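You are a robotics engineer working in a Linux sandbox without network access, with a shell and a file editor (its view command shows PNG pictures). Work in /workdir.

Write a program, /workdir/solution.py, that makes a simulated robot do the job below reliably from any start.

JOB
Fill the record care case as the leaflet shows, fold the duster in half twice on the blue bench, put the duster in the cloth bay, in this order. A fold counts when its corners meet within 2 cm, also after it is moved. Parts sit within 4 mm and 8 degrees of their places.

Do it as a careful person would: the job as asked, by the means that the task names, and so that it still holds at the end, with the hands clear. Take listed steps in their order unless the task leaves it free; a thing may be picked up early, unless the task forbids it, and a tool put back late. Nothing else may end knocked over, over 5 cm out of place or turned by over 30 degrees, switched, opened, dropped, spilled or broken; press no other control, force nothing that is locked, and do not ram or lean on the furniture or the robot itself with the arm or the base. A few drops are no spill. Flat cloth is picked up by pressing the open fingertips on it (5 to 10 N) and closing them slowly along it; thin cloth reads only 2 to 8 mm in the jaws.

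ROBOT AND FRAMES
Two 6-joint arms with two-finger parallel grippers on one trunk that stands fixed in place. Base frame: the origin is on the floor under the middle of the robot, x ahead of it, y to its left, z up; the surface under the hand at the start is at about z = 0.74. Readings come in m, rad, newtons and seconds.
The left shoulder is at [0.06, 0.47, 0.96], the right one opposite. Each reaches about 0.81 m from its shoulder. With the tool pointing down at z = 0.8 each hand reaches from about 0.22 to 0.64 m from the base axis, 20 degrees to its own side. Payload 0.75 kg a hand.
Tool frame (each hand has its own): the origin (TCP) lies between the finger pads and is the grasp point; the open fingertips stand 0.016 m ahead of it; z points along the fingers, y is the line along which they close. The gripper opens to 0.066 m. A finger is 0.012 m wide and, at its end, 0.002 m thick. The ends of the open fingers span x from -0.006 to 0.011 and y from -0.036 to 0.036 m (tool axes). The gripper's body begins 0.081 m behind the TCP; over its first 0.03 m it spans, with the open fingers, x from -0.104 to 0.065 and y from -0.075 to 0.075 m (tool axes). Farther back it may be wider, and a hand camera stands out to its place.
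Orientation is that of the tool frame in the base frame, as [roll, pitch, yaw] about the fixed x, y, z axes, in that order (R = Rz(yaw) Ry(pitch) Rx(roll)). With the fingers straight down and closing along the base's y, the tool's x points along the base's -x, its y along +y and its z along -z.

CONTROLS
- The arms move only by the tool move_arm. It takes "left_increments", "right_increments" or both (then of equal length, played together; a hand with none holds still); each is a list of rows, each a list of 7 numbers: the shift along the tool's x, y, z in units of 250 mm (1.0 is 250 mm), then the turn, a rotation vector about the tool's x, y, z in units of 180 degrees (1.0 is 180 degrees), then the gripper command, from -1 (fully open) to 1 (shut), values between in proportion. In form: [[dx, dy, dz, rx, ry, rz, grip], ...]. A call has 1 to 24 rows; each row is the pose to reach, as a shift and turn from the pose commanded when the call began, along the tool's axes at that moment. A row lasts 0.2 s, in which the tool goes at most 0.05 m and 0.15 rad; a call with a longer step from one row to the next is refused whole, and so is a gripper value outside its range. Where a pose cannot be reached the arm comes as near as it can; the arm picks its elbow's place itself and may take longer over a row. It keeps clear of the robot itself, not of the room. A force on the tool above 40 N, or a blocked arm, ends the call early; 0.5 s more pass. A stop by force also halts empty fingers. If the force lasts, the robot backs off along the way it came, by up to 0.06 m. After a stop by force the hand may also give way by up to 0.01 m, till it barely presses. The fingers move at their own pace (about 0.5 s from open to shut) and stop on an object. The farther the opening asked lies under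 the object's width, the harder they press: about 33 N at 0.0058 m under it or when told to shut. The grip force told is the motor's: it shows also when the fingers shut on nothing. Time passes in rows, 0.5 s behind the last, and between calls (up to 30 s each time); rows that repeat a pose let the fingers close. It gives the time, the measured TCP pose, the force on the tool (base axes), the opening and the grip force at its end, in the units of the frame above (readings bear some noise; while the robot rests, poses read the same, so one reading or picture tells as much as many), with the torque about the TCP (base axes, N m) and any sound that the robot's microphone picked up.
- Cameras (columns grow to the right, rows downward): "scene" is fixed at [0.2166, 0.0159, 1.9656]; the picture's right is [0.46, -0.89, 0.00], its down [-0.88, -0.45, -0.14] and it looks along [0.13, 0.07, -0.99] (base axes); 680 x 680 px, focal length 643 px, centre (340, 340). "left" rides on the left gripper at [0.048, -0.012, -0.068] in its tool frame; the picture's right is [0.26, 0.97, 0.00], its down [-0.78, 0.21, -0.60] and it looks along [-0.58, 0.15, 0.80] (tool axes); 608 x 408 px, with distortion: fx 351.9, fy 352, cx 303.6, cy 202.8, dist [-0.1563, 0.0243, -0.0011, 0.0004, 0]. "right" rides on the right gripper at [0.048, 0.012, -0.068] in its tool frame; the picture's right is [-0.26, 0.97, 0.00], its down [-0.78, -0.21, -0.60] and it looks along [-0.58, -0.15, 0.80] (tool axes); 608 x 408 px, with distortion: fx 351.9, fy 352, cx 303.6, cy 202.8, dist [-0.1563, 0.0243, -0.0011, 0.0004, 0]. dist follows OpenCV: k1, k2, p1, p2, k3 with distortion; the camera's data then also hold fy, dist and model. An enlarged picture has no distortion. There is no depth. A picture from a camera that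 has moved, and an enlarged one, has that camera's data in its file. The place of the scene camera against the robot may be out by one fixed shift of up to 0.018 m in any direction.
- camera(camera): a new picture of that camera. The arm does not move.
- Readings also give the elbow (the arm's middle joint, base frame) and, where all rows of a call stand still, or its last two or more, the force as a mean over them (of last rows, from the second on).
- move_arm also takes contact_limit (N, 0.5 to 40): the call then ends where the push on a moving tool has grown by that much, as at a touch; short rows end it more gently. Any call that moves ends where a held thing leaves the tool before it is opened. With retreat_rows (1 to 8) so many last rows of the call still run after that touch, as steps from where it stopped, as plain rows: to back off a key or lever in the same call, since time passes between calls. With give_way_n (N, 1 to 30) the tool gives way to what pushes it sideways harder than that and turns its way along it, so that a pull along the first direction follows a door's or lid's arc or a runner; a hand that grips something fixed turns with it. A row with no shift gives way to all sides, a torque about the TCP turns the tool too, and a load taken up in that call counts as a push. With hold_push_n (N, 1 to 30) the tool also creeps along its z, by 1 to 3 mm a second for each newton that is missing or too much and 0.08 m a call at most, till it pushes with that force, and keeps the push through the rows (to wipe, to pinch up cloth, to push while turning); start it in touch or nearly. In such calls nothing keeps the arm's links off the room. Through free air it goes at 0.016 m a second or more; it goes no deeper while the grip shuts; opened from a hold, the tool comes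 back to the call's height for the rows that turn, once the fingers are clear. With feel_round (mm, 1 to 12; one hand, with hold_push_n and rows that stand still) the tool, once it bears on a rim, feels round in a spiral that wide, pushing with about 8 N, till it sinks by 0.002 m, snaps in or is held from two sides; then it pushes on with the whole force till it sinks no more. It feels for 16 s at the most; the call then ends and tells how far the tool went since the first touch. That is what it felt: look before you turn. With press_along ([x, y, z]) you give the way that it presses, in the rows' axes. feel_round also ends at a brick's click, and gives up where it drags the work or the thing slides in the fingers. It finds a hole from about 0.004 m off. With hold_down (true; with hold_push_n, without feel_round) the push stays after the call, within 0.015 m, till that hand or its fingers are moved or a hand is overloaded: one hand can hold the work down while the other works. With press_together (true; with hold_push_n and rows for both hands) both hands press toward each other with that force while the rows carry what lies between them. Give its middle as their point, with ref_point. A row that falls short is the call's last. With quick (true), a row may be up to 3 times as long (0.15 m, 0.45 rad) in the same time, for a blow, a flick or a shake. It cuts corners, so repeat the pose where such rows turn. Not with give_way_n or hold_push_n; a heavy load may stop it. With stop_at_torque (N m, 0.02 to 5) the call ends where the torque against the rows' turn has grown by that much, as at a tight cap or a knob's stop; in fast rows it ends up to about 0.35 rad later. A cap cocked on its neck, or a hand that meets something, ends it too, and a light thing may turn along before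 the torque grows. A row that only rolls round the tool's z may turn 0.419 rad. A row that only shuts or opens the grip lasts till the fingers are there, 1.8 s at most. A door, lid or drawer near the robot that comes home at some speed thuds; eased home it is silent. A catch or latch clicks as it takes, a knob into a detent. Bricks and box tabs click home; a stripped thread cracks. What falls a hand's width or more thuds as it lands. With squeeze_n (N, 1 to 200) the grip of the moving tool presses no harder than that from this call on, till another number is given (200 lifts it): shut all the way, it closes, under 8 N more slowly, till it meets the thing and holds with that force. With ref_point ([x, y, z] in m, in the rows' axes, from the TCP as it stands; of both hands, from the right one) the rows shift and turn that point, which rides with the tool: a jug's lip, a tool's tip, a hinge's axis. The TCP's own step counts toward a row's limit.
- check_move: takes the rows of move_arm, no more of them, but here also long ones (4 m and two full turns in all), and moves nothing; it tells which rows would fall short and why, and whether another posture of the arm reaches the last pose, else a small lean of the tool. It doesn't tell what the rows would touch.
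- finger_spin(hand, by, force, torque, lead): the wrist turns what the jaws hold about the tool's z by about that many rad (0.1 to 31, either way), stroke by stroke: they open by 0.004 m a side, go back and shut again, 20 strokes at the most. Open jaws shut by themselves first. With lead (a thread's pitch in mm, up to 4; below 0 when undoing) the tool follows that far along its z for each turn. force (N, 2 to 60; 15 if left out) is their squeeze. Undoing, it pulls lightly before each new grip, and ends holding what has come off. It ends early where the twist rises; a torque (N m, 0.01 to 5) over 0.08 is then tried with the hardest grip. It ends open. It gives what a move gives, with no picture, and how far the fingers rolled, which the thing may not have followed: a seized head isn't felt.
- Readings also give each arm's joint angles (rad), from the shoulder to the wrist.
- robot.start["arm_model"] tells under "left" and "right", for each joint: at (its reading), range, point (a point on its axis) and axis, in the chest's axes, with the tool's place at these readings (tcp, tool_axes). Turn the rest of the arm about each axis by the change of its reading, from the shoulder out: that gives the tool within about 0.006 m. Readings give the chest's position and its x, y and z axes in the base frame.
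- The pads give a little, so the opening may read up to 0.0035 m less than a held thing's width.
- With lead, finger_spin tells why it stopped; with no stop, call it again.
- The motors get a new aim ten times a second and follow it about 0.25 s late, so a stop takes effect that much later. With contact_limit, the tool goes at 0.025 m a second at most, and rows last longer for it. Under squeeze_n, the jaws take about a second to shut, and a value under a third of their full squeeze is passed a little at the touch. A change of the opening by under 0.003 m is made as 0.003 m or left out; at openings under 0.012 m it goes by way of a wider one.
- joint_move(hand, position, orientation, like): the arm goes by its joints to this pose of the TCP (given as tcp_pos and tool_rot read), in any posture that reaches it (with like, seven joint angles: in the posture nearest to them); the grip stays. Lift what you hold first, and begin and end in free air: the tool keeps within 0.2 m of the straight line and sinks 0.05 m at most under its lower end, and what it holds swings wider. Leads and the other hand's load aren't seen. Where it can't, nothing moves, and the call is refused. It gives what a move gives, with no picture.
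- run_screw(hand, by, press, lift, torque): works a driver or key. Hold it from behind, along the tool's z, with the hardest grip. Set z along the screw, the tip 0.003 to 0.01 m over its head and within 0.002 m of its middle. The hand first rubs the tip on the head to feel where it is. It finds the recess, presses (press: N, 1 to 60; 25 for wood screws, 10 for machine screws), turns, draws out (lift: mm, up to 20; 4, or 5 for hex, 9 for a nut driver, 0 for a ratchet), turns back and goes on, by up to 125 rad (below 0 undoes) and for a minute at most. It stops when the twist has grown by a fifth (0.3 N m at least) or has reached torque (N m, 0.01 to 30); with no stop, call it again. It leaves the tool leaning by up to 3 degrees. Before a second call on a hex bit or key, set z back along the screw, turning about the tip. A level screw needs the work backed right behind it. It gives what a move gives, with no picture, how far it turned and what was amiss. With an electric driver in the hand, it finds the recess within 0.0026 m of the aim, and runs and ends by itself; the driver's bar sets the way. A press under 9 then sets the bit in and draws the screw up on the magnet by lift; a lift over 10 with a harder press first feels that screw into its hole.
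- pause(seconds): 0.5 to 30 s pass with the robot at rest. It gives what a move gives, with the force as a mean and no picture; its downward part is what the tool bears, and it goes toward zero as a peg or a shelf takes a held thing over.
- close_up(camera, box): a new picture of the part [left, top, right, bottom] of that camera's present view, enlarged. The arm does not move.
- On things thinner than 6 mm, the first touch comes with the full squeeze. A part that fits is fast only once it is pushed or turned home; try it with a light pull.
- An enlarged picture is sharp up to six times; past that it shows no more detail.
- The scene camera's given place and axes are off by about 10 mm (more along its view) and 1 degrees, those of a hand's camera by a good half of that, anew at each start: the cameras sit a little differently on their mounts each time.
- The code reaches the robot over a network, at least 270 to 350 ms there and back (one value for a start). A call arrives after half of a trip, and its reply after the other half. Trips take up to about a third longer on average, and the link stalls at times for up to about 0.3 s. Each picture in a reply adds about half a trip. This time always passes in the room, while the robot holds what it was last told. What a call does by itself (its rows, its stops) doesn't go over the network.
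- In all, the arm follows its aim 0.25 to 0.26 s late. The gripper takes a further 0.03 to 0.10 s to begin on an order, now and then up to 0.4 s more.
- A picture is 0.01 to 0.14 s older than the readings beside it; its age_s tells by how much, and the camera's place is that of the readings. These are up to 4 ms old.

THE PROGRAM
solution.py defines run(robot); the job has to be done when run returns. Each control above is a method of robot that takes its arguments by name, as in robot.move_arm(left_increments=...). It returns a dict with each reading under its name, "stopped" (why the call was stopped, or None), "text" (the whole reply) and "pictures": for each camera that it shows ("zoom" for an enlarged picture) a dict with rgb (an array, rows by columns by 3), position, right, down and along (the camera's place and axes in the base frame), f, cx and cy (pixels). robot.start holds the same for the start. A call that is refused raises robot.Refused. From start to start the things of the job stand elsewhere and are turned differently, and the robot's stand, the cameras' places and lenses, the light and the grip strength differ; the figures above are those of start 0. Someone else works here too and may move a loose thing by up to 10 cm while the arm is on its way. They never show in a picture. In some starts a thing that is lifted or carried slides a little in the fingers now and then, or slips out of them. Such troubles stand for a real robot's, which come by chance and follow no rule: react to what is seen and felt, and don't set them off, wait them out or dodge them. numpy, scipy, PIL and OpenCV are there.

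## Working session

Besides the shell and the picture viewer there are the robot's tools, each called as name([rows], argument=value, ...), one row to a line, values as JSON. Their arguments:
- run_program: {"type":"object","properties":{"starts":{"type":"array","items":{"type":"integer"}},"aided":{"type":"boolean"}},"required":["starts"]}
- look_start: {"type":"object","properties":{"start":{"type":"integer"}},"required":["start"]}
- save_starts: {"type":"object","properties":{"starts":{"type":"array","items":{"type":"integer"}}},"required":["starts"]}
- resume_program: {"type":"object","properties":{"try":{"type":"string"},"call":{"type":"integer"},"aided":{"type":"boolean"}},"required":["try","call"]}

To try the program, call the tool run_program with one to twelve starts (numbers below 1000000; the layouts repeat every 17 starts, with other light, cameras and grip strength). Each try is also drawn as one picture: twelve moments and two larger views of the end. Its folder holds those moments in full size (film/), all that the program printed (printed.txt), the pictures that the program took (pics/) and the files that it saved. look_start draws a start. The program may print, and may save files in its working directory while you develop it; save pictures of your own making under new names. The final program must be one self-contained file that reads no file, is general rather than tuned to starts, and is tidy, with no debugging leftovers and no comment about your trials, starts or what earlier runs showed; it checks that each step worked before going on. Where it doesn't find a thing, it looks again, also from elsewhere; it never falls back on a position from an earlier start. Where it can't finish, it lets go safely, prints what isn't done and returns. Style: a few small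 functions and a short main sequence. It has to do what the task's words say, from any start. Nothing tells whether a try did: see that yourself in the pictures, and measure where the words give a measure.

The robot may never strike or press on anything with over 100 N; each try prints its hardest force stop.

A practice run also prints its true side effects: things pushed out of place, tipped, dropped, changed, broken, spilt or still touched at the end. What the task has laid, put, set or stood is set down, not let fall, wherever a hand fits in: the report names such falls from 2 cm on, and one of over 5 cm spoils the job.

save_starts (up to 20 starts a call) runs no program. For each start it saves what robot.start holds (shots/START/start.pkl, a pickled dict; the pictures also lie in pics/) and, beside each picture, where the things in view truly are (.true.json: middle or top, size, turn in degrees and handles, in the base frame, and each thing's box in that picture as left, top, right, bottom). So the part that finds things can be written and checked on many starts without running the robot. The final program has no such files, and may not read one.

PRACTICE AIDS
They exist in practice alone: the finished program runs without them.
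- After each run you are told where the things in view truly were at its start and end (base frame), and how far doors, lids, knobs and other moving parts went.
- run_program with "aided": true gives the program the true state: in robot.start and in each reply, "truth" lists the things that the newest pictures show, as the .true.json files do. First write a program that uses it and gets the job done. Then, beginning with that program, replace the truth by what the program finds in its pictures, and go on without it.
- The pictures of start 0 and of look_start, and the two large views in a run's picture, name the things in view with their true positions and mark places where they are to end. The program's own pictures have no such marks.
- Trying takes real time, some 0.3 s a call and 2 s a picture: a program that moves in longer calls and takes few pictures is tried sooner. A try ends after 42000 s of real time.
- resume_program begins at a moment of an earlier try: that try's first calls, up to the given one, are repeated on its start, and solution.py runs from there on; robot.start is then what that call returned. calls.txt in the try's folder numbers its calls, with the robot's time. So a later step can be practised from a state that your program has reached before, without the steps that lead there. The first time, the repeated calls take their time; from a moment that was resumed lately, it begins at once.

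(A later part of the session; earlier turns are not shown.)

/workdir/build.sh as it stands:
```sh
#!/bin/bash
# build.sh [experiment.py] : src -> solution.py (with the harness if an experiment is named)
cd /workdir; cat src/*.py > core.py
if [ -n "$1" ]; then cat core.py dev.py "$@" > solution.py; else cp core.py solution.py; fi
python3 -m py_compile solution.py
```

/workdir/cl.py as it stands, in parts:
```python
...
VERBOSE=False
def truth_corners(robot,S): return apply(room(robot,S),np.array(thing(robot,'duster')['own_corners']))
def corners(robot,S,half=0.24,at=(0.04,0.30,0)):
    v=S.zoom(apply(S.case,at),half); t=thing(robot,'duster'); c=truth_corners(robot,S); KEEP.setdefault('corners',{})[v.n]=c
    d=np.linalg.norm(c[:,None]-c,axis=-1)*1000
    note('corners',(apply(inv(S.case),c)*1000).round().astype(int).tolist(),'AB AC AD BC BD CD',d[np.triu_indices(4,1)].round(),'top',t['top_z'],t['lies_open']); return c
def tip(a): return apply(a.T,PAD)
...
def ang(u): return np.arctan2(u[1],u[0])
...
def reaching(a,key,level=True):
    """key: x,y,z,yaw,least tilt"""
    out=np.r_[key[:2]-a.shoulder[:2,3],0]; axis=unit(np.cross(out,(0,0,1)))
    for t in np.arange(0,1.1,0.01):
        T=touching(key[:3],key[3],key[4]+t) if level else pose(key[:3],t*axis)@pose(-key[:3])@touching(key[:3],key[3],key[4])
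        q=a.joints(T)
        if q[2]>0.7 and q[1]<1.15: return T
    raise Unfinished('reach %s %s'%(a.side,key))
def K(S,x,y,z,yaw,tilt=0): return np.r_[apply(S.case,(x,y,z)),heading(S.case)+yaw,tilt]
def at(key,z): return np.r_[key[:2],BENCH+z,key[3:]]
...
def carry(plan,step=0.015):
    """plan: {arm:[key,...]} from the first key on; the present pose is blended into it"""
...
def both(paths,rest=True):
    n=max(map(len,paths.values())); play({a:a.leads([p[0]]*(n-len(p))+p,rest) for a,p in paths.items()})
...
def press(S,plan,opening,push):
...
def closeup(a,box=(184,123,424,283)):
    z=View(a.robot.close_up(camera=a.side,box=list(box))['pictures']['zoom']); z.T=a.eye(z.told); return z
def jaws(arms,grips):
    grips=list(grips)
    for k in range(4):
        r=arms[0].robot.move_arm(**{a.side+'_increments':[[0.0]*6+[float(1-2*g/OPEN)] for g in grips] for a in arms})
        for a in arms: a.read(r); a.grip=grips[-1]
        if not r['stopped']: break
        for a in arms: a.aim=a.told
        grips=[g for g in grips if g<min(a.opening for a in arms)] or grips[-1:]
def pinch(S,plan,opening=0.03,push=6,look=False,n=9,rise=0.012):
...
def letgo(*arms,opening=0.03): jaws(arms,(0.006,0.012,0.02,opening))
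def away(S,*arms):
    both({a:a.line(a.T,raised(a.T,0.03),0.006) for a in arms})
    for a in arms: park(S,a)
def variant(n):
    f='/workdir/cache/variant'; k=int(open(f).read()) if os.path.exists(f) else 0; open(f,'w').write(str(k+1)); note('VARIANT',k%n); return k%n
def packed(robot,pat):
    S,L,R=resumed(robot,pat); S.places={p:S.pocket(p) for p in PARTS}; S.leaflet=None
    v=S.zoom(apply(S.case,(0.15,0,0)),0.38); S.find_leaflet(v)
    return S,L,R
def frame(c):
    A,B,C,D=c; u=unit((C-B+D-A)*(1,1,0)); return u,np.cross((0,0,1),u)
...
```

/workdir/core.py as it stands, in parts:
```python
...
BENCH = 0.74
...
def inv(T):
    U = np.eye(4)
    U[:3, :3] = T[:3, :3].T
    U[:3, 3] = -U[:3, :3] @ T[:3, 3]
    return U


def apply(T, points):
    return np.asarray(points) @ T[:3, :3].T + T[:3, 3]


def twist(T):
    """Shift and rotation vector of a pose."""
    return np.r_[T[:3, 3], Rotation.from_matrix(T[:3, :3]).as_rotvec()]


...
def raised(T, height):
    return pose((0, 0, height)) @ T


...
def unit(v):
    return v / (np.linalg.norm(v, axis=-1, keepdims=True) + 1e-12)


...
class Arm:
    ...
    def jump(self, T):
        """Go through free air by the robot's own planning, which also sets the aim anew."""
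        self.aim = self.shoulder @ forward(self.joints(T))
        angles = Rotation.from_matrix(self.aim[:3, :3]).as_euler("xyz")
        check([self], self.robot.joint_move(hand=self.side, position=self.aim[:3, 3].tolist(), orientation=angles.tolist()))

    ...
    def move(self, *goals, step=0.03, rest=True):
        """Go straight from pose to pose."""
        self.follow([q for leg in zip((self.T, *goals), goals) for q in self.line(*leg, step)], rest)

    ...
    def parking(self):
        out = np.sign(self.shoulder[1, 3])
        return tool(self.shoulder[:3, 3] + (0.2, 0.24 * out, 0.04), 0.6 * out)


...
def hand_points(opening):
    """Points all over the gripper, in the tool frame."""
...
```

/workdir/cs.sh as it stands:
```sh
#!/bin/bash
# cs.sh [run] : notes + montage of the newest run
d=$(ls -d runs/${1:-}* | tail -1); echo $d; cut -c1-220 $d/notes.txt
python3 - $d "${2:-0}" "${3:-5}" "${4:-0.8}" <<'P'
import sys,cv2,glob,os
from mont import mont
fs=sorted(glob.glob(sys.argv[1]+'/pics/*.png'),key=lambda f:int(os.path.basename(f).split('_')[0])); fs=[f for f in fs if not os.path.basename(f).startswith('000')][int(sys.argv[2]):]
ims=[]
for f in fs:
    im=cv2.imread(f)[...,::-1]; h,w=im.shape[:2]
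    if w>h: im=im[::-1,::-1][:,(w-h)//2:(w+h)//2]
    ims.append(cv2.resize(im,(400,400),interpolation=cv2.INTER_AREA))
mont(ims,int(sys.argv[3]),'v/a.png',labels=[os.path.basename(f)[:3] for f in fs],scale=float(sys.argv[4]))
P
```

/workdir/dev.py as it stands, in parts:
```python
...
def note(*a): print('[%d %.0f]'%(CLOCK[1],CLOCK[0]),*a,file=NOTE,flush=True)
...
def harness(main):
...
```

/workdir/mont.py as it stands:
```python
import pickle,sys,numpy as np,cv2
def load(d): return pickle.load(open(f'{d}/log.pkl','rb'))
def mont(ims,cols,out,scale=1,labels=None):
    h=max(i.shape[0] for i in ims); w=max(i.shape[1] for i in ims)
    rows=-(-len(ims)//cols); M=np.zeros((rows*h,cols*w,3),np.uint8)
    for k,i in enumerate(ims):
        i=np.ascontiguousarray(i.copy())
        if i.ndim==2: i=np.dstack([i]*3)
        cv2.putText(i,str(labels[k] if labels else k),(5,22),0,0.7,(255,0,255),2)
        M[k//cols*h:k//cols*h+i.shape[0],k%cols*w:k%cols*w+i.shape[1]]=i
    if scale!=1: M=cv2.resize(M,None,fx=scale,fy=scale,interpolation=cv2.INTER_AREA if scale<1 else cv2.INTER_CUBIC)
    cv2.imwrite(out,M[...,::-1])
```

View /workdir/v/a.png

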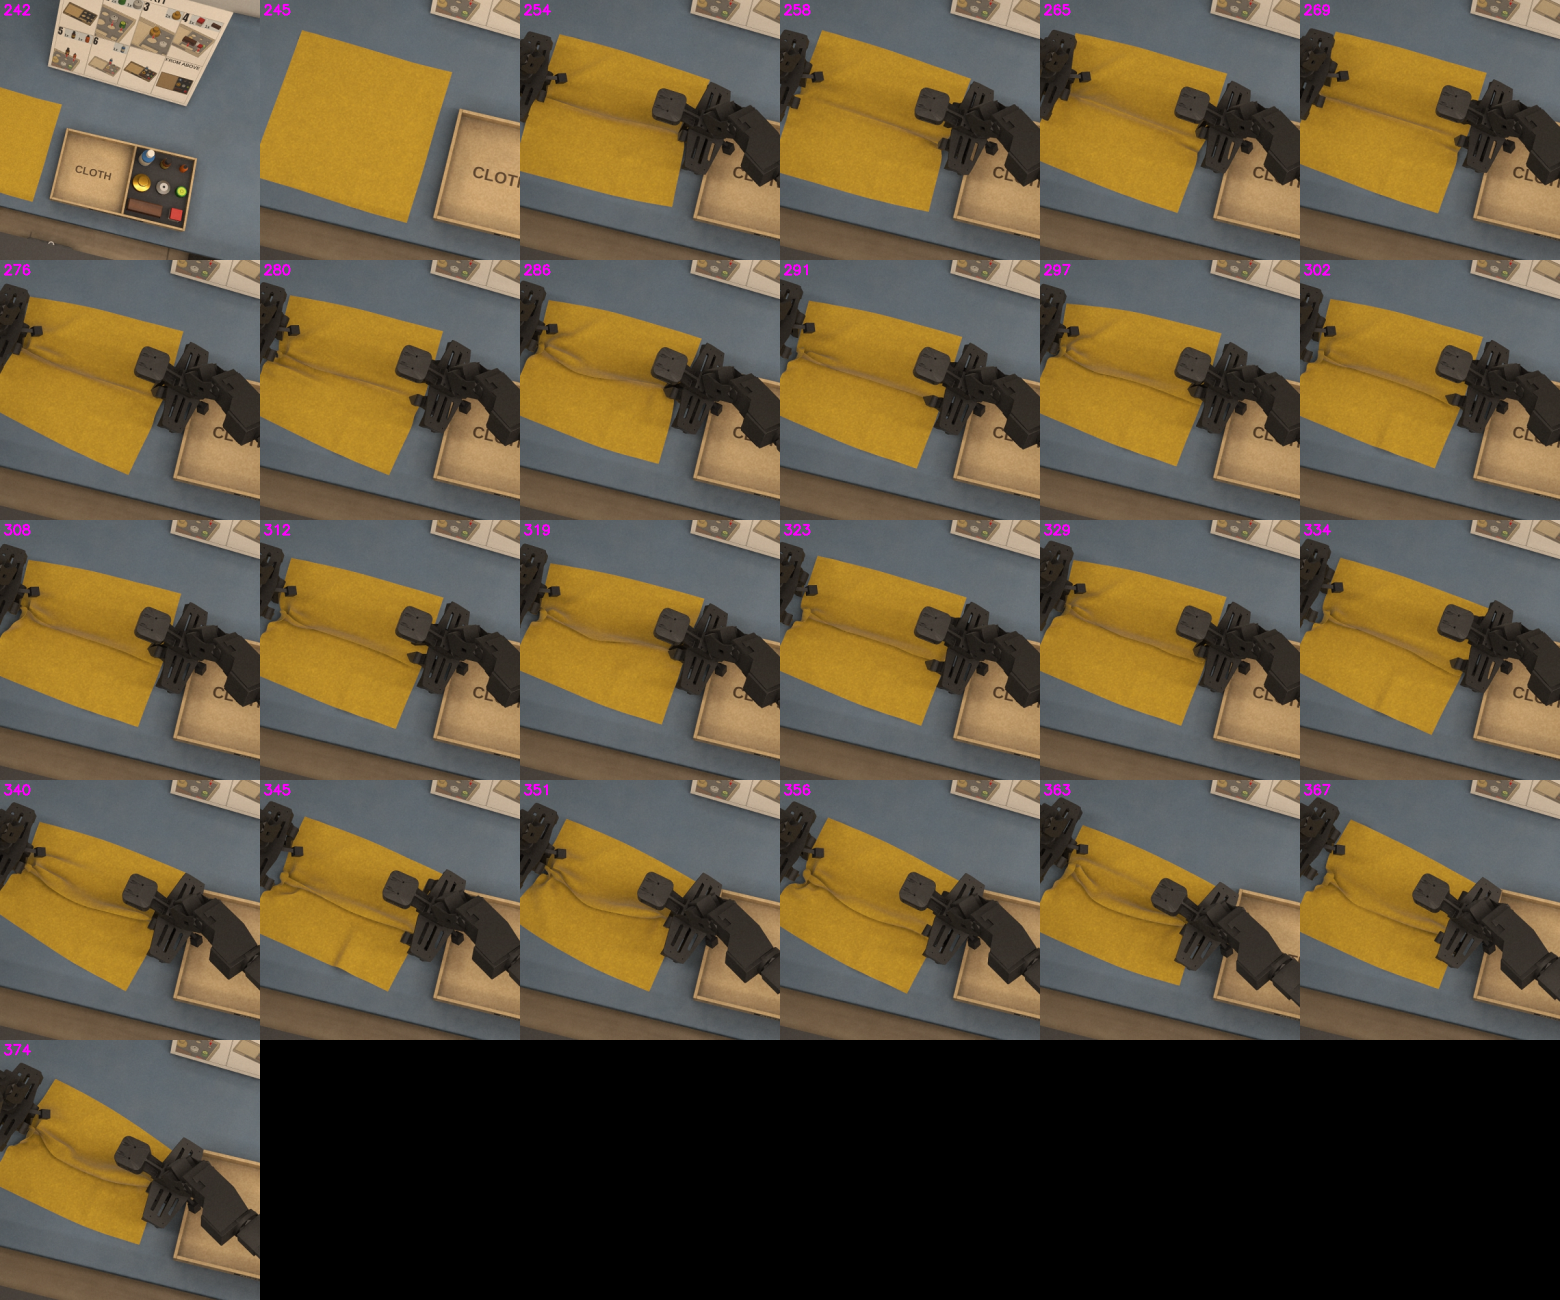

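```bash
cd /workdir
cat > e19.py <<'E'
def main(robot):
    S,L,R=packed(robot,'034_start25'); L.jump(L.parking()); R.jump(R.parking())
    A,B,C,D=c=corners(robot,S); u,v=frame(c); k=variant(4)
    opening,push=[(0.03,6),(0.03,15),(0.05,10),(0.02,10)][k]
    kl=np.r_[((A+D)/2-0.012*v)[:2],BENCH,ang(-v),0]
    global VERBOSE; VERBOSE=True
    Ts=press(S,{L:kl},opening,push); box=(200,150,460,324); closeup(L,box); c0=truth_corners(robot,S)
    for g in np.linspace(opening,0,7)[1:]:
        jaws([L],[g+opening/12,g,g]); closeup(L,box); note(L.opening,L.force,((truth_corners(robot,S)-c0)@u*1000).round(),(tip(L)*1000).round(1),np.degrees(twist(inv(Ts[L])@L.T)[3:]).round(2))
    L.move(raised(Ts[L],0.012),step=0.004); closeup(L,box); note(L.opening)
run=harness(main)
E
echo 0 > cache/variant; ./build.sh cl.py e19.py
sed -i 's/if w>h: im=im\[::-1,::-1\]\[:,(w-h)\/\/2:(w+h)\/\/2\]/if w>h and not os.environ.get("WIDE"): im=im[:,(w-h)\/\/2:(w+h)\/\/2]/; s/ims.append(cv2.resize(im,(400,400),/ims.append(cv2.resize(im,(400*im.shape[1]\/\/im.shape[0],400),/' cs.sh
```

```text
(no output)
```

resume_program(try="036_start25", call=197, aided=true)

```text
start 25: the program ran to its end; ended at 550 s after 22 calls; force stops 0; side effects: rk cloth is still touched; picture: runs/038_start25/film.png
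truly, at the start (base frame, m): wash bottle middle [0.616, -0.142, 0.788], turned -70.0 degrees; stylus fluid bottle middle [0.6, -0.244, 0.771], turned -57.0 degrees; stylus brush middle [0.507, -0.371, 0.761], turned -93.0 degrees; record weight middle [0.55, -0.088, 0.762], turned -85.0 degrees; single adapter middle [0.551, -0.167, 0.754], turned -82.0 degrees; bubble level middle [0.548, -0.248, 0.753], turned -85.0 degrees; record brush middle [0.567, 0.009, 0.755], turned -91.0 degrees; spare stylus pod middle [0.62, -0.322, 0.756], turned -108.0 degrees; duster middle [0.47, 0.271, 0.742], its own corners [[0.301, 0.39, 0.741], [0.341, 0.115, 0.741], [0.637, 0.146, 0.741], [0.594, 0.438, 0.741]], 98% lying open; blue bench top [0.625, 0.1, 0.74], turned -90.0 degrees; cloth bay top [0.4, -0.071, 0.746], turned -90.0 degrees; record care case middle [0.4, -0.155, 0.755], turned -90.0 degrees
truly, at the end (base frame, m): wash bottle middle [0.465, -0.201, 0.794], turned -99.0 degrees; stylus fluid bottle middle [0.466, -0.257, 0.777], turned -57.0 degrees; stylus brush middle [0.466, -0.309, 0.767], turned 58.0 degrees; record weight middle [0.4, -0.204, 0.768], turned -39.0 degrees; single adapter middle [0.401, -0.264, 0.76], turned -35.0 degrees; bubble level middle [0.401, -0.313, 0.759], turned 6.0 degrees; record brush middle [0.334, -0.224, 0.761], turned 90.0 degrees; spare stylus pod middle [0.335, -0.308, 0.762], turned 90.0 degrees; duster middle [0.439, 0.223, 0.742], its own corners [[0.32, 0.384, 0.741], [0.282, 0.087, 0.741], [0.579, 0.069, 0.741], [0.581, 0.368, 0.741]], 96% lying open; blue bench top [0.625, 0.1, 0.74], turned -90.0 degrees; cloth bay top [0.4, -0.071, 0.746], turned -90.0 degrees
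```

```bash
cd /workdir; WIDE=1 ./cs.sh "" 3 3 0.8
```

```text
runs/038_start25
[4 523] corners [[-101, 527, 1], [-118, 229, 1], [177, 215, 1], [192, 512, 1]] AB AC AD BC BD CD [298. 418. 293. 295. 420. 297.] top 0.743 1.0
[4 523] VARIANT 0
[4 523] l room 0.075 tilt 0.0
[6 532] l off [1.2 0.3 2.2] rot [-0.3  0.   0.1] [-11.4   3.9  18.5]
[9 534] 0.024 [-7.7  2.  19.3] [ 1. -1.  0. -2.] [443.5 370.1 742.2] [-0.3  -0.21  0.26]
[11 536] 0.0198 [-10.5   3.2  18.4] [ 4. -1.  0. -2.] [443.9 370.2 742.2] [-0.31 -0.16 -0.14]
[12 539] REPLY move_arm stopped in row 2 (left hand): the held thing left the tool; the commanded pose is now the measured one ['stopped in row 2 (left hand): the held thing left the tool; the commanded pose is now the m
[14 540] 0.0138 [0.2 1.8 2.3] [ 9. -1.  1. -5.] [444.6 370.2 742.7] [-0.42  0.02 -0.03]
[16 542] 0.0103 [ 0.2 -0.1  1.8] [12. -0.  2. -7.] [444.7 370.4 742.8] [-0.42  0.02 -0.03]
[18 545] 0.0055 [1.8 0.2 0.2] [ 15.  -1.   2. -12.] [445.3 370.1 742.8] [-0.59  0.02 -0.03]
[20 547] 0.0015 [ 2.  -0.5  0.7] [ 15.  -1.   2. -12.] [445.  370.3 742.8] [-0.49  0.13 -0.26]
[22 550] 0.0015
[22 550] cpu 0.281390345
```

View /workdir/v/a.png

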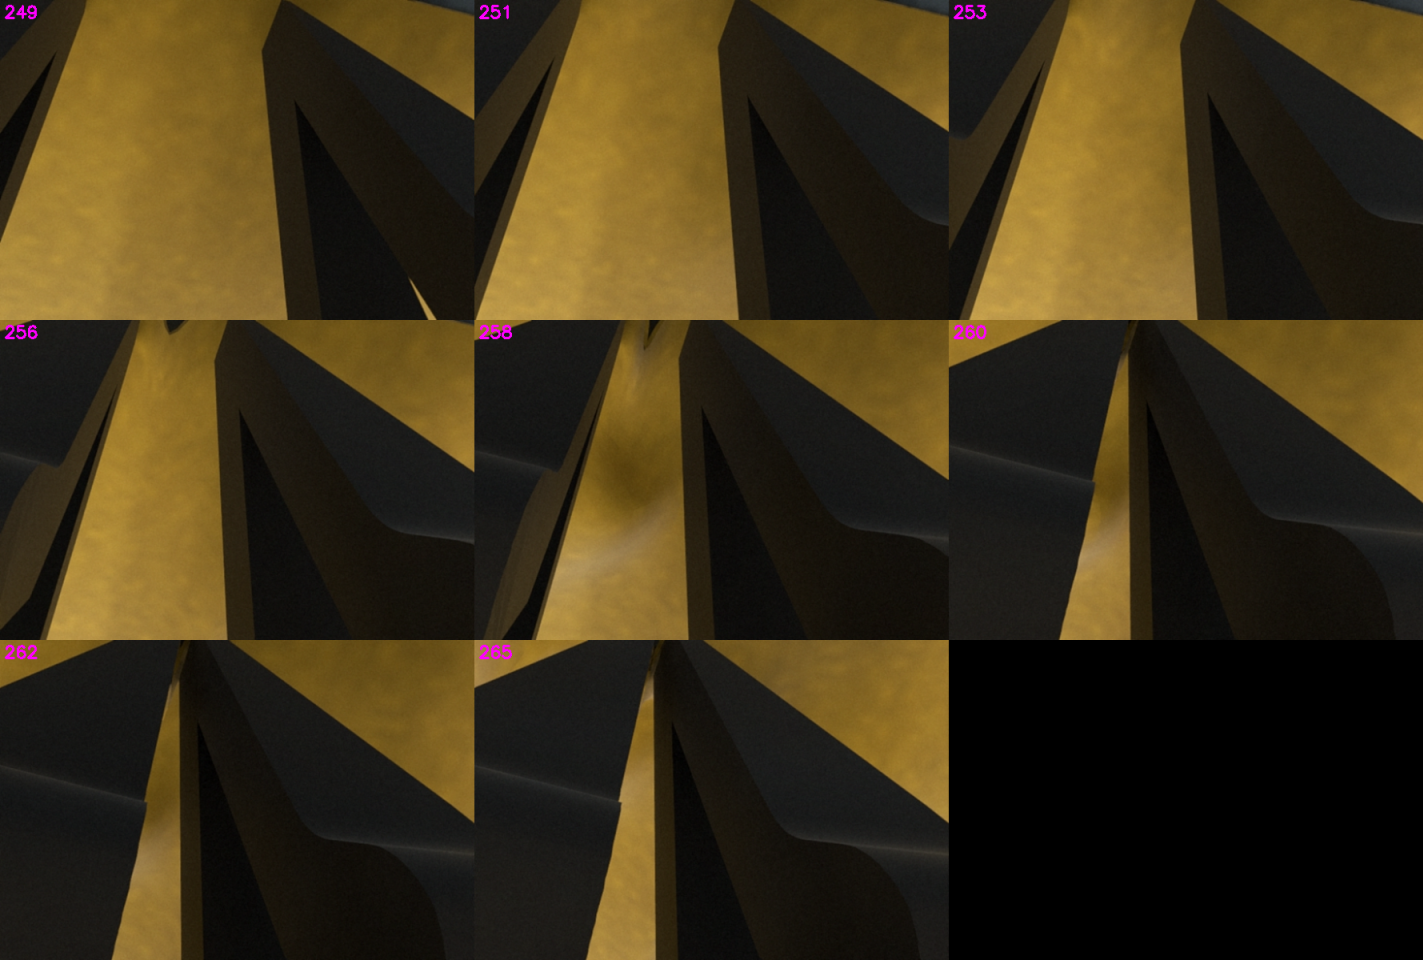

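```bash
cd /workdir; cat > e20.py <<'E'
def main(robot):
    S,L,R=packed(robot,'034_start25'); L.jump(L.parking()); R.jump(R.parking())
    A,B,C,D=c=corners(robot,S); u,v=frame(c)
    kr=np.r_[((B+C)/2+0.012*v)[:2],BENCH,ang(v),0]; kl=np.r_[((A+D)/2-0.012*v)[:2],BENCH,ang(v)-np.pi,0]
    pinch(S,{R:kr,L:kl},0.04,8,n=8); corners(robot,S)
    if min(L.opening,R.opening)<0.0008: return
    kr[:3],kl[:3]=tip(R),tip(L); w=np.linalg.norm(kr[:2]-kl[:2]); note('w',w)
    def line(x,y,z,phi): return [K(S,x+s*w/2*np.cos(phi),y+s*w/2*np.sin(phi),z,phi-np.pi*(s>0)) for s in (-1,1)]
    def go(ks): carry({R:[k[0] for k in ks],L:[k[1] for k in ks]}); corners(robot,S); return [ks[-1]]
    ks=go([(kr,kl),(at(kr,0.16),at(kl,0.16))]); x=0.03
    ks=go(ks+[line(x,0.36+0.05*(1-phi/np.pi*2),0.16,phi) for phi in np.linspace(np.pi/2,0,7)])
    ks=go(ks+[line(x,0.40,0.13,0),line(x,0.32,0.07,0)])
    ks=go(ks+[line(x,0.26,0.016,0),line(x,0.228,0.004,0)])
    letgo(L,R,opening=0.02); away(S,L,R); corners(robot,S)
run=harness(main)
E
./build.sh cl.py e20.py
```

```text
(no output)
```

resume_program(try="036_start25", call=197, aided=true)

```text
start 25: the program ran to its end; ended at 599 s after 28 calls; force stops 0; side effects: none; picture: runs/039_start25/film.png
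truly, at the start (base frame, m): wash bottle middle [0.616, -0.142, 0.788], turned -70.0 degrees; stylus fluid bottle middle [0.6, -0.244, 0.771], turned -57.0 degrees; stylus brush middle [0.507, -0.371, 0.761], turned -93.0 degrees; record weight middle [0.55, -0.088, 0.762], turned -85.0 degrees; single adapter middle [0.551, -0.167, 0.754], turned -82.0 degrees; bubble level middle [0.548, -0.248, 0.753], turned -85.0 degrees; record brush middle [0.567, 0.009, 0.755], turned -91.0 degrees; spare stylus pod middle [0.62, -0.322, 0.756], turned -108.0 degrees; duster middle [0.47, 0.271, 0.742], its own corners [[0.301, 0.39, 0.741], [0.341, 0.115, 0.741], [0.637, 0.146, 0.741], [0.594, 0.438, 0.741]], 98% lying open; blue bench top [0.625, 0.1, 0.74], turned -90.0 degrees; cloth bay top [0.4, -0.071, 0.746], turned -90.0 degrees; record care case middle [0.4, -0.155, 0.755], turned -90.0 degrees
truly, at the end (base frame, m): wash bottle middle [0.465, -0.201, 0.794], turned -99.0 degrees; stylus fluid bottle middle [0.466, -0.257, 0.777], turned -57.0 degrees; stylus brush middle [0.466, -0.309, 0.767], turned 58.0 degrees; record weight middle [0.4, -0.204, 0.768], turned -39.0 degrees; single adapter middle [0.401, -0.264, 0.76], turned -35.0 degrees; bubble level middle [0.401, -0.313, 0.759], turned 6.0 degrees; record brush middle [0.334, -0.224, 0.761], turned 90.0 degrees; spare stylus pod middle [0.335, -0.308, 0.762], turned 90.0 degrees; duster middle [0.432, 0.132, 0.742], its own corners [[0.582, 0.202, 0.742], [0.285, 0.209, 0.741], [0.288, 0.207, 0.741], [0.586, 0.182, 0.741]], 50% lying open; blue bench top [0.625, 0.1, 0.74], turned -90.0 degrees; cloth bay top [0.4, -0.071, 0.746], turned -90.0 degrees
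```

```bash
cd /workdir; ./cs.sh "" 3 3; tail -1 $(ls -d runs/* | tail -1)/calls.txt
```

```text
runs/039_start25
[4 523] corners [[-101, 527, 1], [-118, 229, 1], [177, 215, 1], [192, 512, 1]] AB AC AD BC BD CD [298. 418. 293. 295. 420. 297.] top 0.743 1.0
[10 552] pinch 0.04 8 8 shut [0.0022, 0.002] lifted [0.002, 0.0018]
[11 552] corners [[-83, 528, 1], [-100, 229, 1], [162, 215, 1], [179, 514, 1]] AB AC AD BC BD CD [299. 397. 262. 262. 399. 299.] top 0.766 0.91
[11 552] w 0.26990700386125144
[12 556] r carry err [-0.3 -0.4  0.4] open 0.002 q [ 55.  51.  40.   2.  63. -32.]
[12 556] l carry err [-0.7  0.2  0.2] open 0.0018 q [-16.  14.  99.  -2.  67.  76.]
[13 556] corners [[44, 522, 24], [27, 224, 21], [28, 224, 22], [46, 520, 24]] AB AC AD BC BD CD [298. 298.   3.   1. 297. 297.] top 0.912 0.09
[15 564] r carry err [-0.7 -0.8 -1.3] open 0.0022 q [71. 58. 41.  1. 26. 72.]
[15 564] l carry err [-0.5  0.8  0.7] open 0.002 q [-22.  43.  52.  -2.  86. 157.]
[16 564] corners [[177, 410, 24], [-121, 425, 28], [-118, 402, 19], [180, 406, 25]] AB AC AD BC BD CD [298. 295.   5.  25. 302. 298.] top 0.913 0.1
[17 568] r carry err [ 0.7 -1.5  2.1] open 0.002 q [68. 59. 41.  2. 55. 69.]
[17 568] l carry err [ 0.4 -0.5  1.9] open 0.002 q [-30.  57.  41.  -2.  80. 149.]
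[18 568] corners [[177, 413, 2], [-119, 410, 1], [-120, 400, 1], [178, 401, 1]] AB AC AD BC BD CD [296. 297.  12.  10. 297. 298.] top 0.824 0.36
[19 571] r carry err [0.9 1.6 3.8] open 0.002 q [65. 64. 41.  2. 74. 66.]
[19 571] l carry err [0.8 1.  3.6] open 0.0018 q [-37.  64.  41.  -2.  60. 142.]
[20 571] corners [[183, 356, 2], [-116, 364, 2], [-112, 362, 1], [186, 338, 1]] AB AC AD BC BD CD [299. 295.  18.   5. 303. 299.] top 0.761 0.5
[28 598] corners [[182, 357, 2], [-115, 364, 1], [-112, 362, 1], [186, 337, 1]] AB AC AD BC BD CD [297. 294.  20.   4. 302. 299.] top 0.766 0.5
[28 598] cpu 1.071267078
225 598.5 s close_up
```

View /workdir/v/a.png

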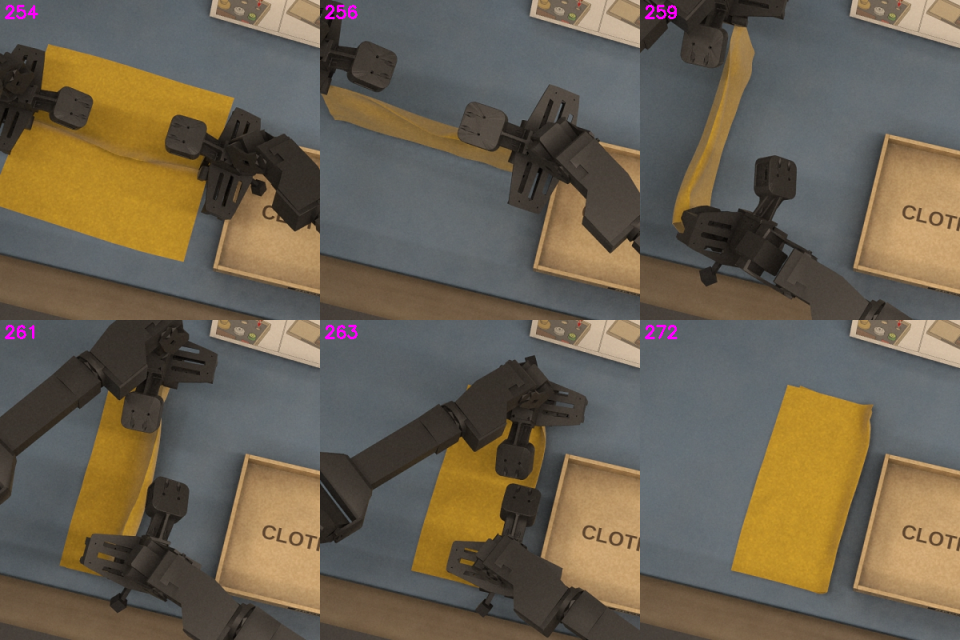

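```bash
cd /workdir
cat >> cl.py <<'E'
def apart(L,TL,R,TR):
    a,b=apply(TL,hand_points(0.04))[::3],apply(TR,hand_points(0.04))[::3]
    return np.linalg.norm(a[:,None]-b,axis=-1).min()
E
cat > e21.py <<'E'
def main(robot):
    S,L,R=packed(robot,'034_start25'); L.jump(L.parking()); R.jump(R.parking())
    A,B,C,D=c=corners(robot,S); u=unit((A+D-B-C)*(1,1,0)); v=np.cross((0,0,1),u); k=variant(4)
    M=c.mean(0); O=M-0.137*v
    kr=np.r_[(O+0.012*v)[:2],BENCH,ang(v),0]; kl=np.r_[(M-0.014*v)[:2],BENCH,ang(v),-0.2]
    note('apart',apart(L,reaching(L,kl),R,reaching(R,kr)))
    global VERBOSE; VERBOSE=True
    opening,push=[(0.04,8),(0.06,12),(0.06,2),(0.04,20)][k]
    Ts=press(S,{R:kr,L:kl},opening,push); box=(170,90,470,290); closeup(L,box); closeup(R,(138,90,438,290)); c0=truth_corners(robot,S)
    for g in np.linspace(opening,0,4)[1:]:
        jaws([R,L],[g+opening/4.5,g+opening/9,g,g]); closeup(L,box); note(L.opening,R.opening,L.force,R.force,((truth_corners(robot,S)-c0)@u*1000).round())
    both({a:a.line(a.T,raised(T,0.03),0.004) for a,T in Ts.items()}); closeup(L,box); closeup(R,(138,90,438,290)); note(L.opening,R.opening); corners(robot,S)
run=harness(main)
E
echo 0 > cache/variant; ./build.sh cl.py e21.py
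```

```text
(no output)
```

resume_program(try="039_start25", call=225, aided=true)

```text
start 25: the program ran to its end; ended at 637 s after 23 calls; force stops 0; side effects: rk cloth is still touched; picture: runs/040_start25/film.png
truly, at the start (base frame, m): wash bottle middle [0.616, -0.142, 0.788], turned -70.0 degrees; stylus fluid bottle middle [0.6, -0.244, 0.771], turned -57.0 degrees; stylus brush middle [0.507, -0.371, 0.761], turned -93.0 degrees; record weight middle [0.55, -0.088, 0.762], turned -85.0 degrees; single adapter middle [0.551, -0.167, 0.754], turned -82.0 degrees; bubble level middle [0.548, -0.248, 0.753], turned -85.0 degrees; record brush middle [0.567, 0.009, 0.755], turned -91.0 degrees; spare stylus pod middle [0.62, -0.322, 0.756], turned -108.0 degrees; duster middle [0.47, 0.271, 0.742], its own corners [[0.301, 0.39, 0.741], [0.341, 0.115, 0.741], [0.637, 0.146, 0.741], [0.594, 0.438, 0.741]], 98% lying open; blue bench top [0.625, 0.1, 0.74], turned -90.0 degrees; cloth bay top [0.4, -0.071, 0.746], turned -90.0 degrees; record care case middle [0.4, -0.155, 0.755], turned -90.0 degrees
truly, at the end (base frame, m): wash bottle middle [0.465, -0.201, 0.794], turned -99.0 degrees; stylus fluid bottle middle [0.466, -0.257, 0.777], turned -57.0 degrees; stylus brush middle [0.466, -0.309, 0.767], turned 58.0 degrees; record weight middle [0.4, -0.204, 0.768], turned -39.0 degrees; single adapter middle [0.401, -0.264, 0.76], turned -35.0 degrees; bubble level middle [0.401, -0.313, 0.759], turned 6.0 degrees; record brush middle [0.334, -0.224, 0.761], turned 90.0 degrees; spare stylus pod middle [0.335, -0.308, 0.762], turned 90.0 degrees; duster middle [0.436, 0.131, 0.755], its own corners [[0.554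, 0.198, 0.742], [0.321, 0.207, 0.742], [0.321, 0.207, 0.741], [0.557, 0.185, 0.741]], 41% lying open; blue bench top [0.625, 0.1, 0.74], turned -90.0 degrees; record care case middle [0.4, -0.155, 0.755], turned -90.0 degrees; leaflet middle [0.765, -0.087, 0.873], turned -93.0 degrees
```

```bash
cd /workdir; WIDE=1 ./cs.sh "" 3 3 0.8
```

```text
runs/040_start25
[4 602] corners [[182, 357, 2], [-115, 364, 1], [-112, 362, 1], [186, 337, 1]] AB AC AD BC BD CD [297. 294.  20.   4. 302. 299.] top 0.766 0.5
[4 602] VARIANT 0
[4 602] apart 0.02167201866706108
[4 602] r room 0.0044 tilt 0.44
[6 610] l room 0.0686 tilt 0.2
[9 620] r off [3.2 2.2 2.5] rot [ 0.4 -0.7  0.4] [-12.8 -16.1  14.3]
[9 620] l off [ 1.5 -0.2  1.9] rot [ 0.3  0.2 -0.2] [-7.1  6.1 20.6]
[13 624] 0.025 0.025 [-6.9  5.2 17.8] [ 2.1  1.1 14. ] [-7. 10. 10. -9.]
[14 626] REPLY move_arm stopped in row 4 (left hand): the held thing left the tool; the commanded pose is now the measured one ['stopped in row 4 (left hand): the held thing left the tool; the commanded pose is now the m
[16 628] 0.0118 0.0115 [ 1.9 -0.9  2.3] [2.1 2.1 1.2] [-13.  19.  15. -14.]
[17 631] REPLY move_arm stopped in row 2 (left hand): the held thing left the tool; the commanded pose is now the measured one ['stopped in row 2 (left hand): the held thing left the tool; the commanded pose is now the m
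[19 632] 0.0027 0.0018 [ 2.1 -1.5  0.4] [6.6 7.8 0.5] [-16.  19.  18. -17.]
[22 636] 0.0027 0.0018
[23 636] corners [[154, 353, 2], [-79, 362, 2], [-79, 362, 1], [157, 340, 1]] AB AC AD BC BD CD [233. 233.  13.   1. 237. 237.] top 0.807 0.41
[23 636] cpu 0.5947257750000001
```

View /workdir/v/a.png

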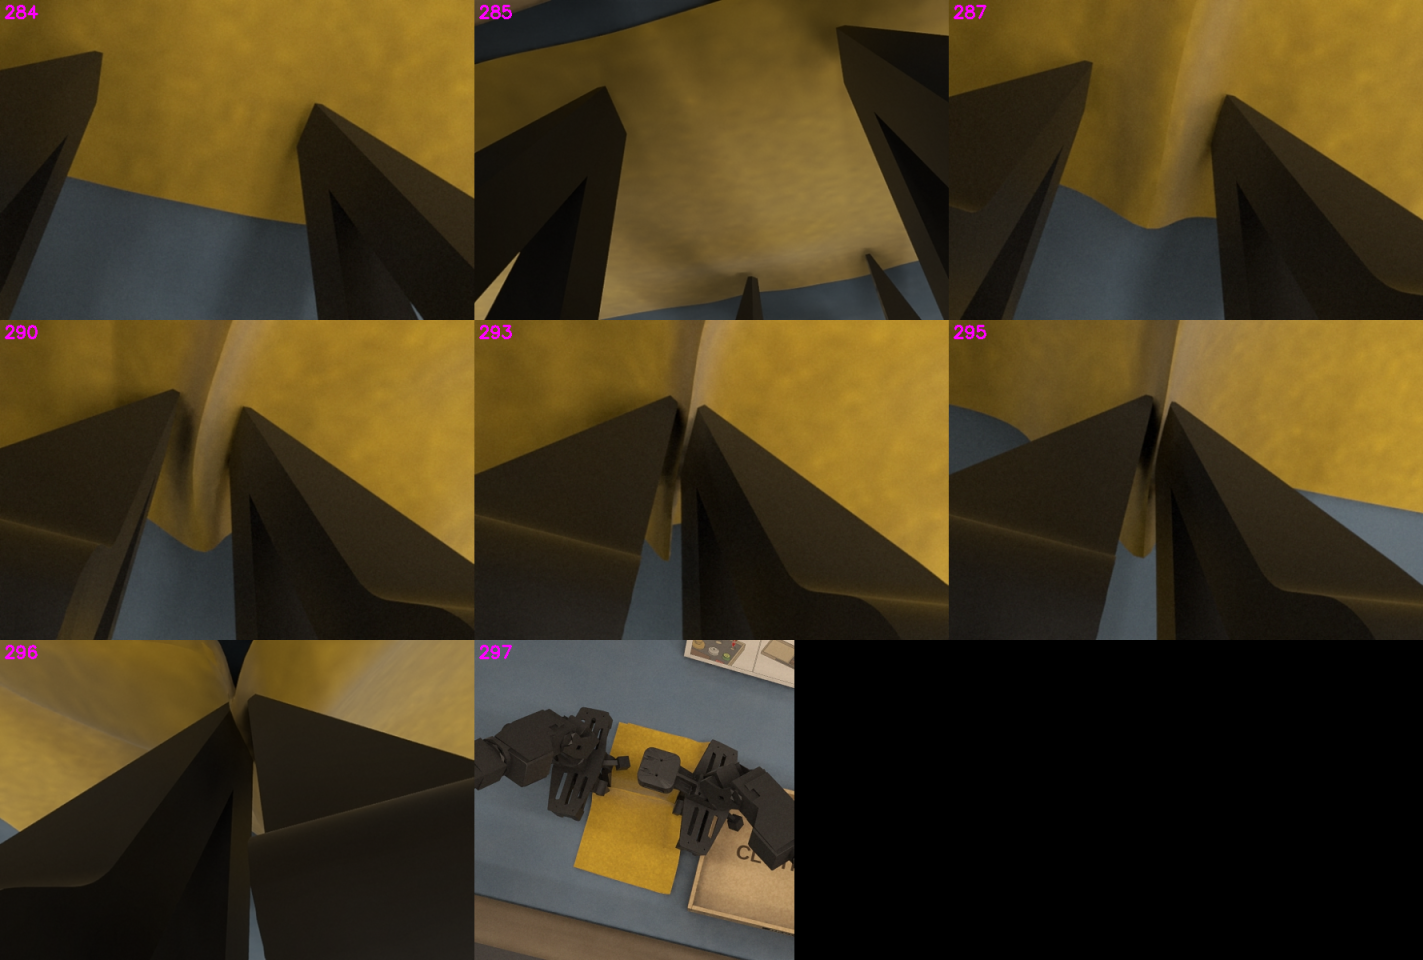

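```bash
cd /workdir
cat > e22.py <<'E'
def main(robot):
    S,L,R=packed(robot,'034_start25'); L.jump(L.parking()); R.jump(R.parking())
    A,B,C,D=c=corners(robot,S); u=unit((A+D-B-C)*(1,1,0)); v=np.cross((0,0,1),u)
    M=c.mean(0); O=M-0.137*v
    kr=np.r_[(O+0.012*v)[:2],BENCH,ang(v),0]; kl=np.r_[(M-0.014*v)[:2],BENCH,ang(v),-0.2]
    pinch(S,{R:kr,L:kl},0.04,8,n=8); corners(robot,S)
    if min(L.opening,R.opening)<0.0008: return
    kr[:3],kl[:3]=tip(R),tip(L); w=np.linalg.norm(kr[:2]-kl[:2]); note('w',w)
    def line(x,y,z,phi=np.pi/2): return [K(S,x+s*w/2*np.cos(phi),y+s*w/2*np.sin(phi),z,phi,-0.2*(s>0)) for s in (-1,1)]
    def go(ks): carry({R:[k[0] for k in ks],L:[k[1] for k in ks]}); corners(robot,S); return [ks[-1]]
    ks=go([(kr,kl),(at(kr,0.16),at(kl,0.16))]); y=0.295; closeup(L,(4,0,604,402))
    ks=go(ks+[line(0.115,y,0.16),line(0.11,y,0.13),line(0.02,y,0.06)])
    ks=go(ks+[line(-0.04,y,0.016),line(-0.075,y,0.004)])
    letgo(L,R,opening=0.02); away(S,L,R); corners(robot,S,0.12,(0,0.29,0))
run=harness(main)
E
./build.sh cl.py e22.py
```

```text
(no output)
```

resume_program(try="039_start25", call=225, aided=true)

```text
start 25: the program ran to its end; ended at 664 s after 27 calls; force stops 0; side effects: none; picture: runs/041_start25/film.png
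truly, at the start (base frame, m): wash bottle middle [0.616, -0.142, 0.788], turned -70.0 degrees; stylus fluid bottle middle [0.6, -0.244, 0.771], turned -57.0 degrees; stylus brush middle [0.507, -0.371, 0.761], turned -93.0 degrees; record weight middle [0.55, -0.088, 0.762], turned -85.0 degrees; single adapter middle [0.551, -0.167, 0.754], turned -82.0 degrees; bubble level middle [0.548, -0.248, 0.753], turned -85.0 degrees; record brush middle [0.567, 0.009, 0.755], turned -91.0 degrees; spare stylus pod middle [0.62, -0.322, 0.756], turned -108.0 degrees; duster middle [0.47, 0.271, 0.742], its own corners [[0.301, 0.39, 0.741], [0.341, 0.115, 0.741], [0.637, 0.146, 0.741], [0.594, 0.438, 0.741]], 98% lying open; blue bench top [0.625, 0.1, 0.74], turned -90.0 degrees; cloth bay top [0.4, -0.071, 0.746], turned -90.0 degrees; record care case middle [0.4, -0.155, 0.755], turned -90.0 degrees
truly, at the end (base frame, m): wash bottle middle [0.465, -0.201, 0.794], turned -99.0 degrees; stylus fluid bottle middle [0.466, -0.257, 0.777], turned -57.0 degrees; stylus brush middle [0.466, -0.309, 0.767], turned 58.0 degrees; record weight middle [0.4, -0.204, 0.768], turned -39.0 degrees; single adapter middle [0.401, -0.264, 0.76], turned -35.0 degrees; bubble level middle [0.401, -0.313, 0.759], turned 6.0 degrees; record brush middle [0.334, -0.224, 0.761], turned 90.0 degrees; spare stylus pod middle [0.335, -0.308, 0.762], turned 90.0 degrees; duster middle [0.385, 0.14, 0.745], its own corners [[0.465, 0.212, 0.742], [0.438, 0.21, 0.741], [0.453, 0.209, 0.741], [0.465, 0.198, 0.741]], 25% lying open; blue bench top [0.625, 0.1, 0.74], turned -90.0 degrees; cloth bay top [0.4, -0.071, 0.746], turned -90.0 degrees
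```

```bash
cd /workdir; ./cs.sh "" 3 3 1; tail -1 $(ls -d runs/* | tail -1)/calls.txt
```

```text
runs/041_start25
[4 602] corners [[182, 357, 2], [-115, 364, 1], [-112, 362, 1], [186, 337, 1]] AB AC AD BC BD CD [297. 294.  20.   4. 302. 299.] top 0.766 0.5
[10 623] REPLY move_arm stopped in row 4 (left hand): the held thing left the tool; the commanded pose is now the measured one ['stopped in row 4 (left hand): the held thing left the tool; the commanded pose is now the m
[12 628] pinch 0.04 8 8 shut [0.0018, 0.0027] lifted [0.0018, 0.0027]
[13 628] corners [[170, 346, 2], [-84, 371, 2], [-84, 372, 1], [171, 334, 1]] AB AC AD BC BD CD [255. 255.  12.   1. 258. 258.] top 0.781 0.44
[13 628] w 0.09984803047855859
[14 632] r carry err [ 1.3  1.  18.5] open 0.0018 q [ 55.  50.  41.   1.  63. -31.]
[14 632] l carry err [ 1.  -0.8 11.6] open 0.0027 q [ -32.   22.   87.  -13.   65. -115.]
[15 632] corners [[67, 348, 36], [40, 351, 38], [51, 353, 36], [45, 337, 33]] AB AC AD BC BD CD [27. 17. 25. 11. 16. 17.] top 0.928 0.09
[17 638] r carry err [ 2.   1.7 17.2] open 0.0018 q [ 56.  59.  40.   1.  58. -33.]
[17 638] l carry err [ 4.1 -2.2 11.6] open 0.0027 q [ -32.   27.  100.  -16.   47. -114.]
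[18 638] corners [[122, 351, 3], [77, 353, 1], [106, 351, 1], [117, 337, 1]] AB AC AD BC BD CD [45. 16. 15. 29. 43. 18.] top 0.827 0.19
[19 641] r carry err [ 4.1  5.5 20.6] open 0.0018 q [ 64.  63.  41.   1.  67. -26.]
[19 641] l carry err [ 5.2 -3.2 11. ] open 0.0027 q [ -41.   25.  120.  -21.   28. -115.]
[20 641] corners [[63, 367, 1], [37, 365, 1], [52, 365, 1], [63, 354, 1]] AB AC AD BC BD CD [26. 11. 13. 15. 28. 16.] top 0.773 0.24
[27 663] corners [[65, 367, 2], [38, 365, 1], [53, 364, 1], [65, 353, 1]] AB AC AD BC BD CD [27. 12. 14. 15. 30. 16.] top 0.769 0.25
[27 663] cpu 0.9324572389999999
252 663.5 s close_up
```

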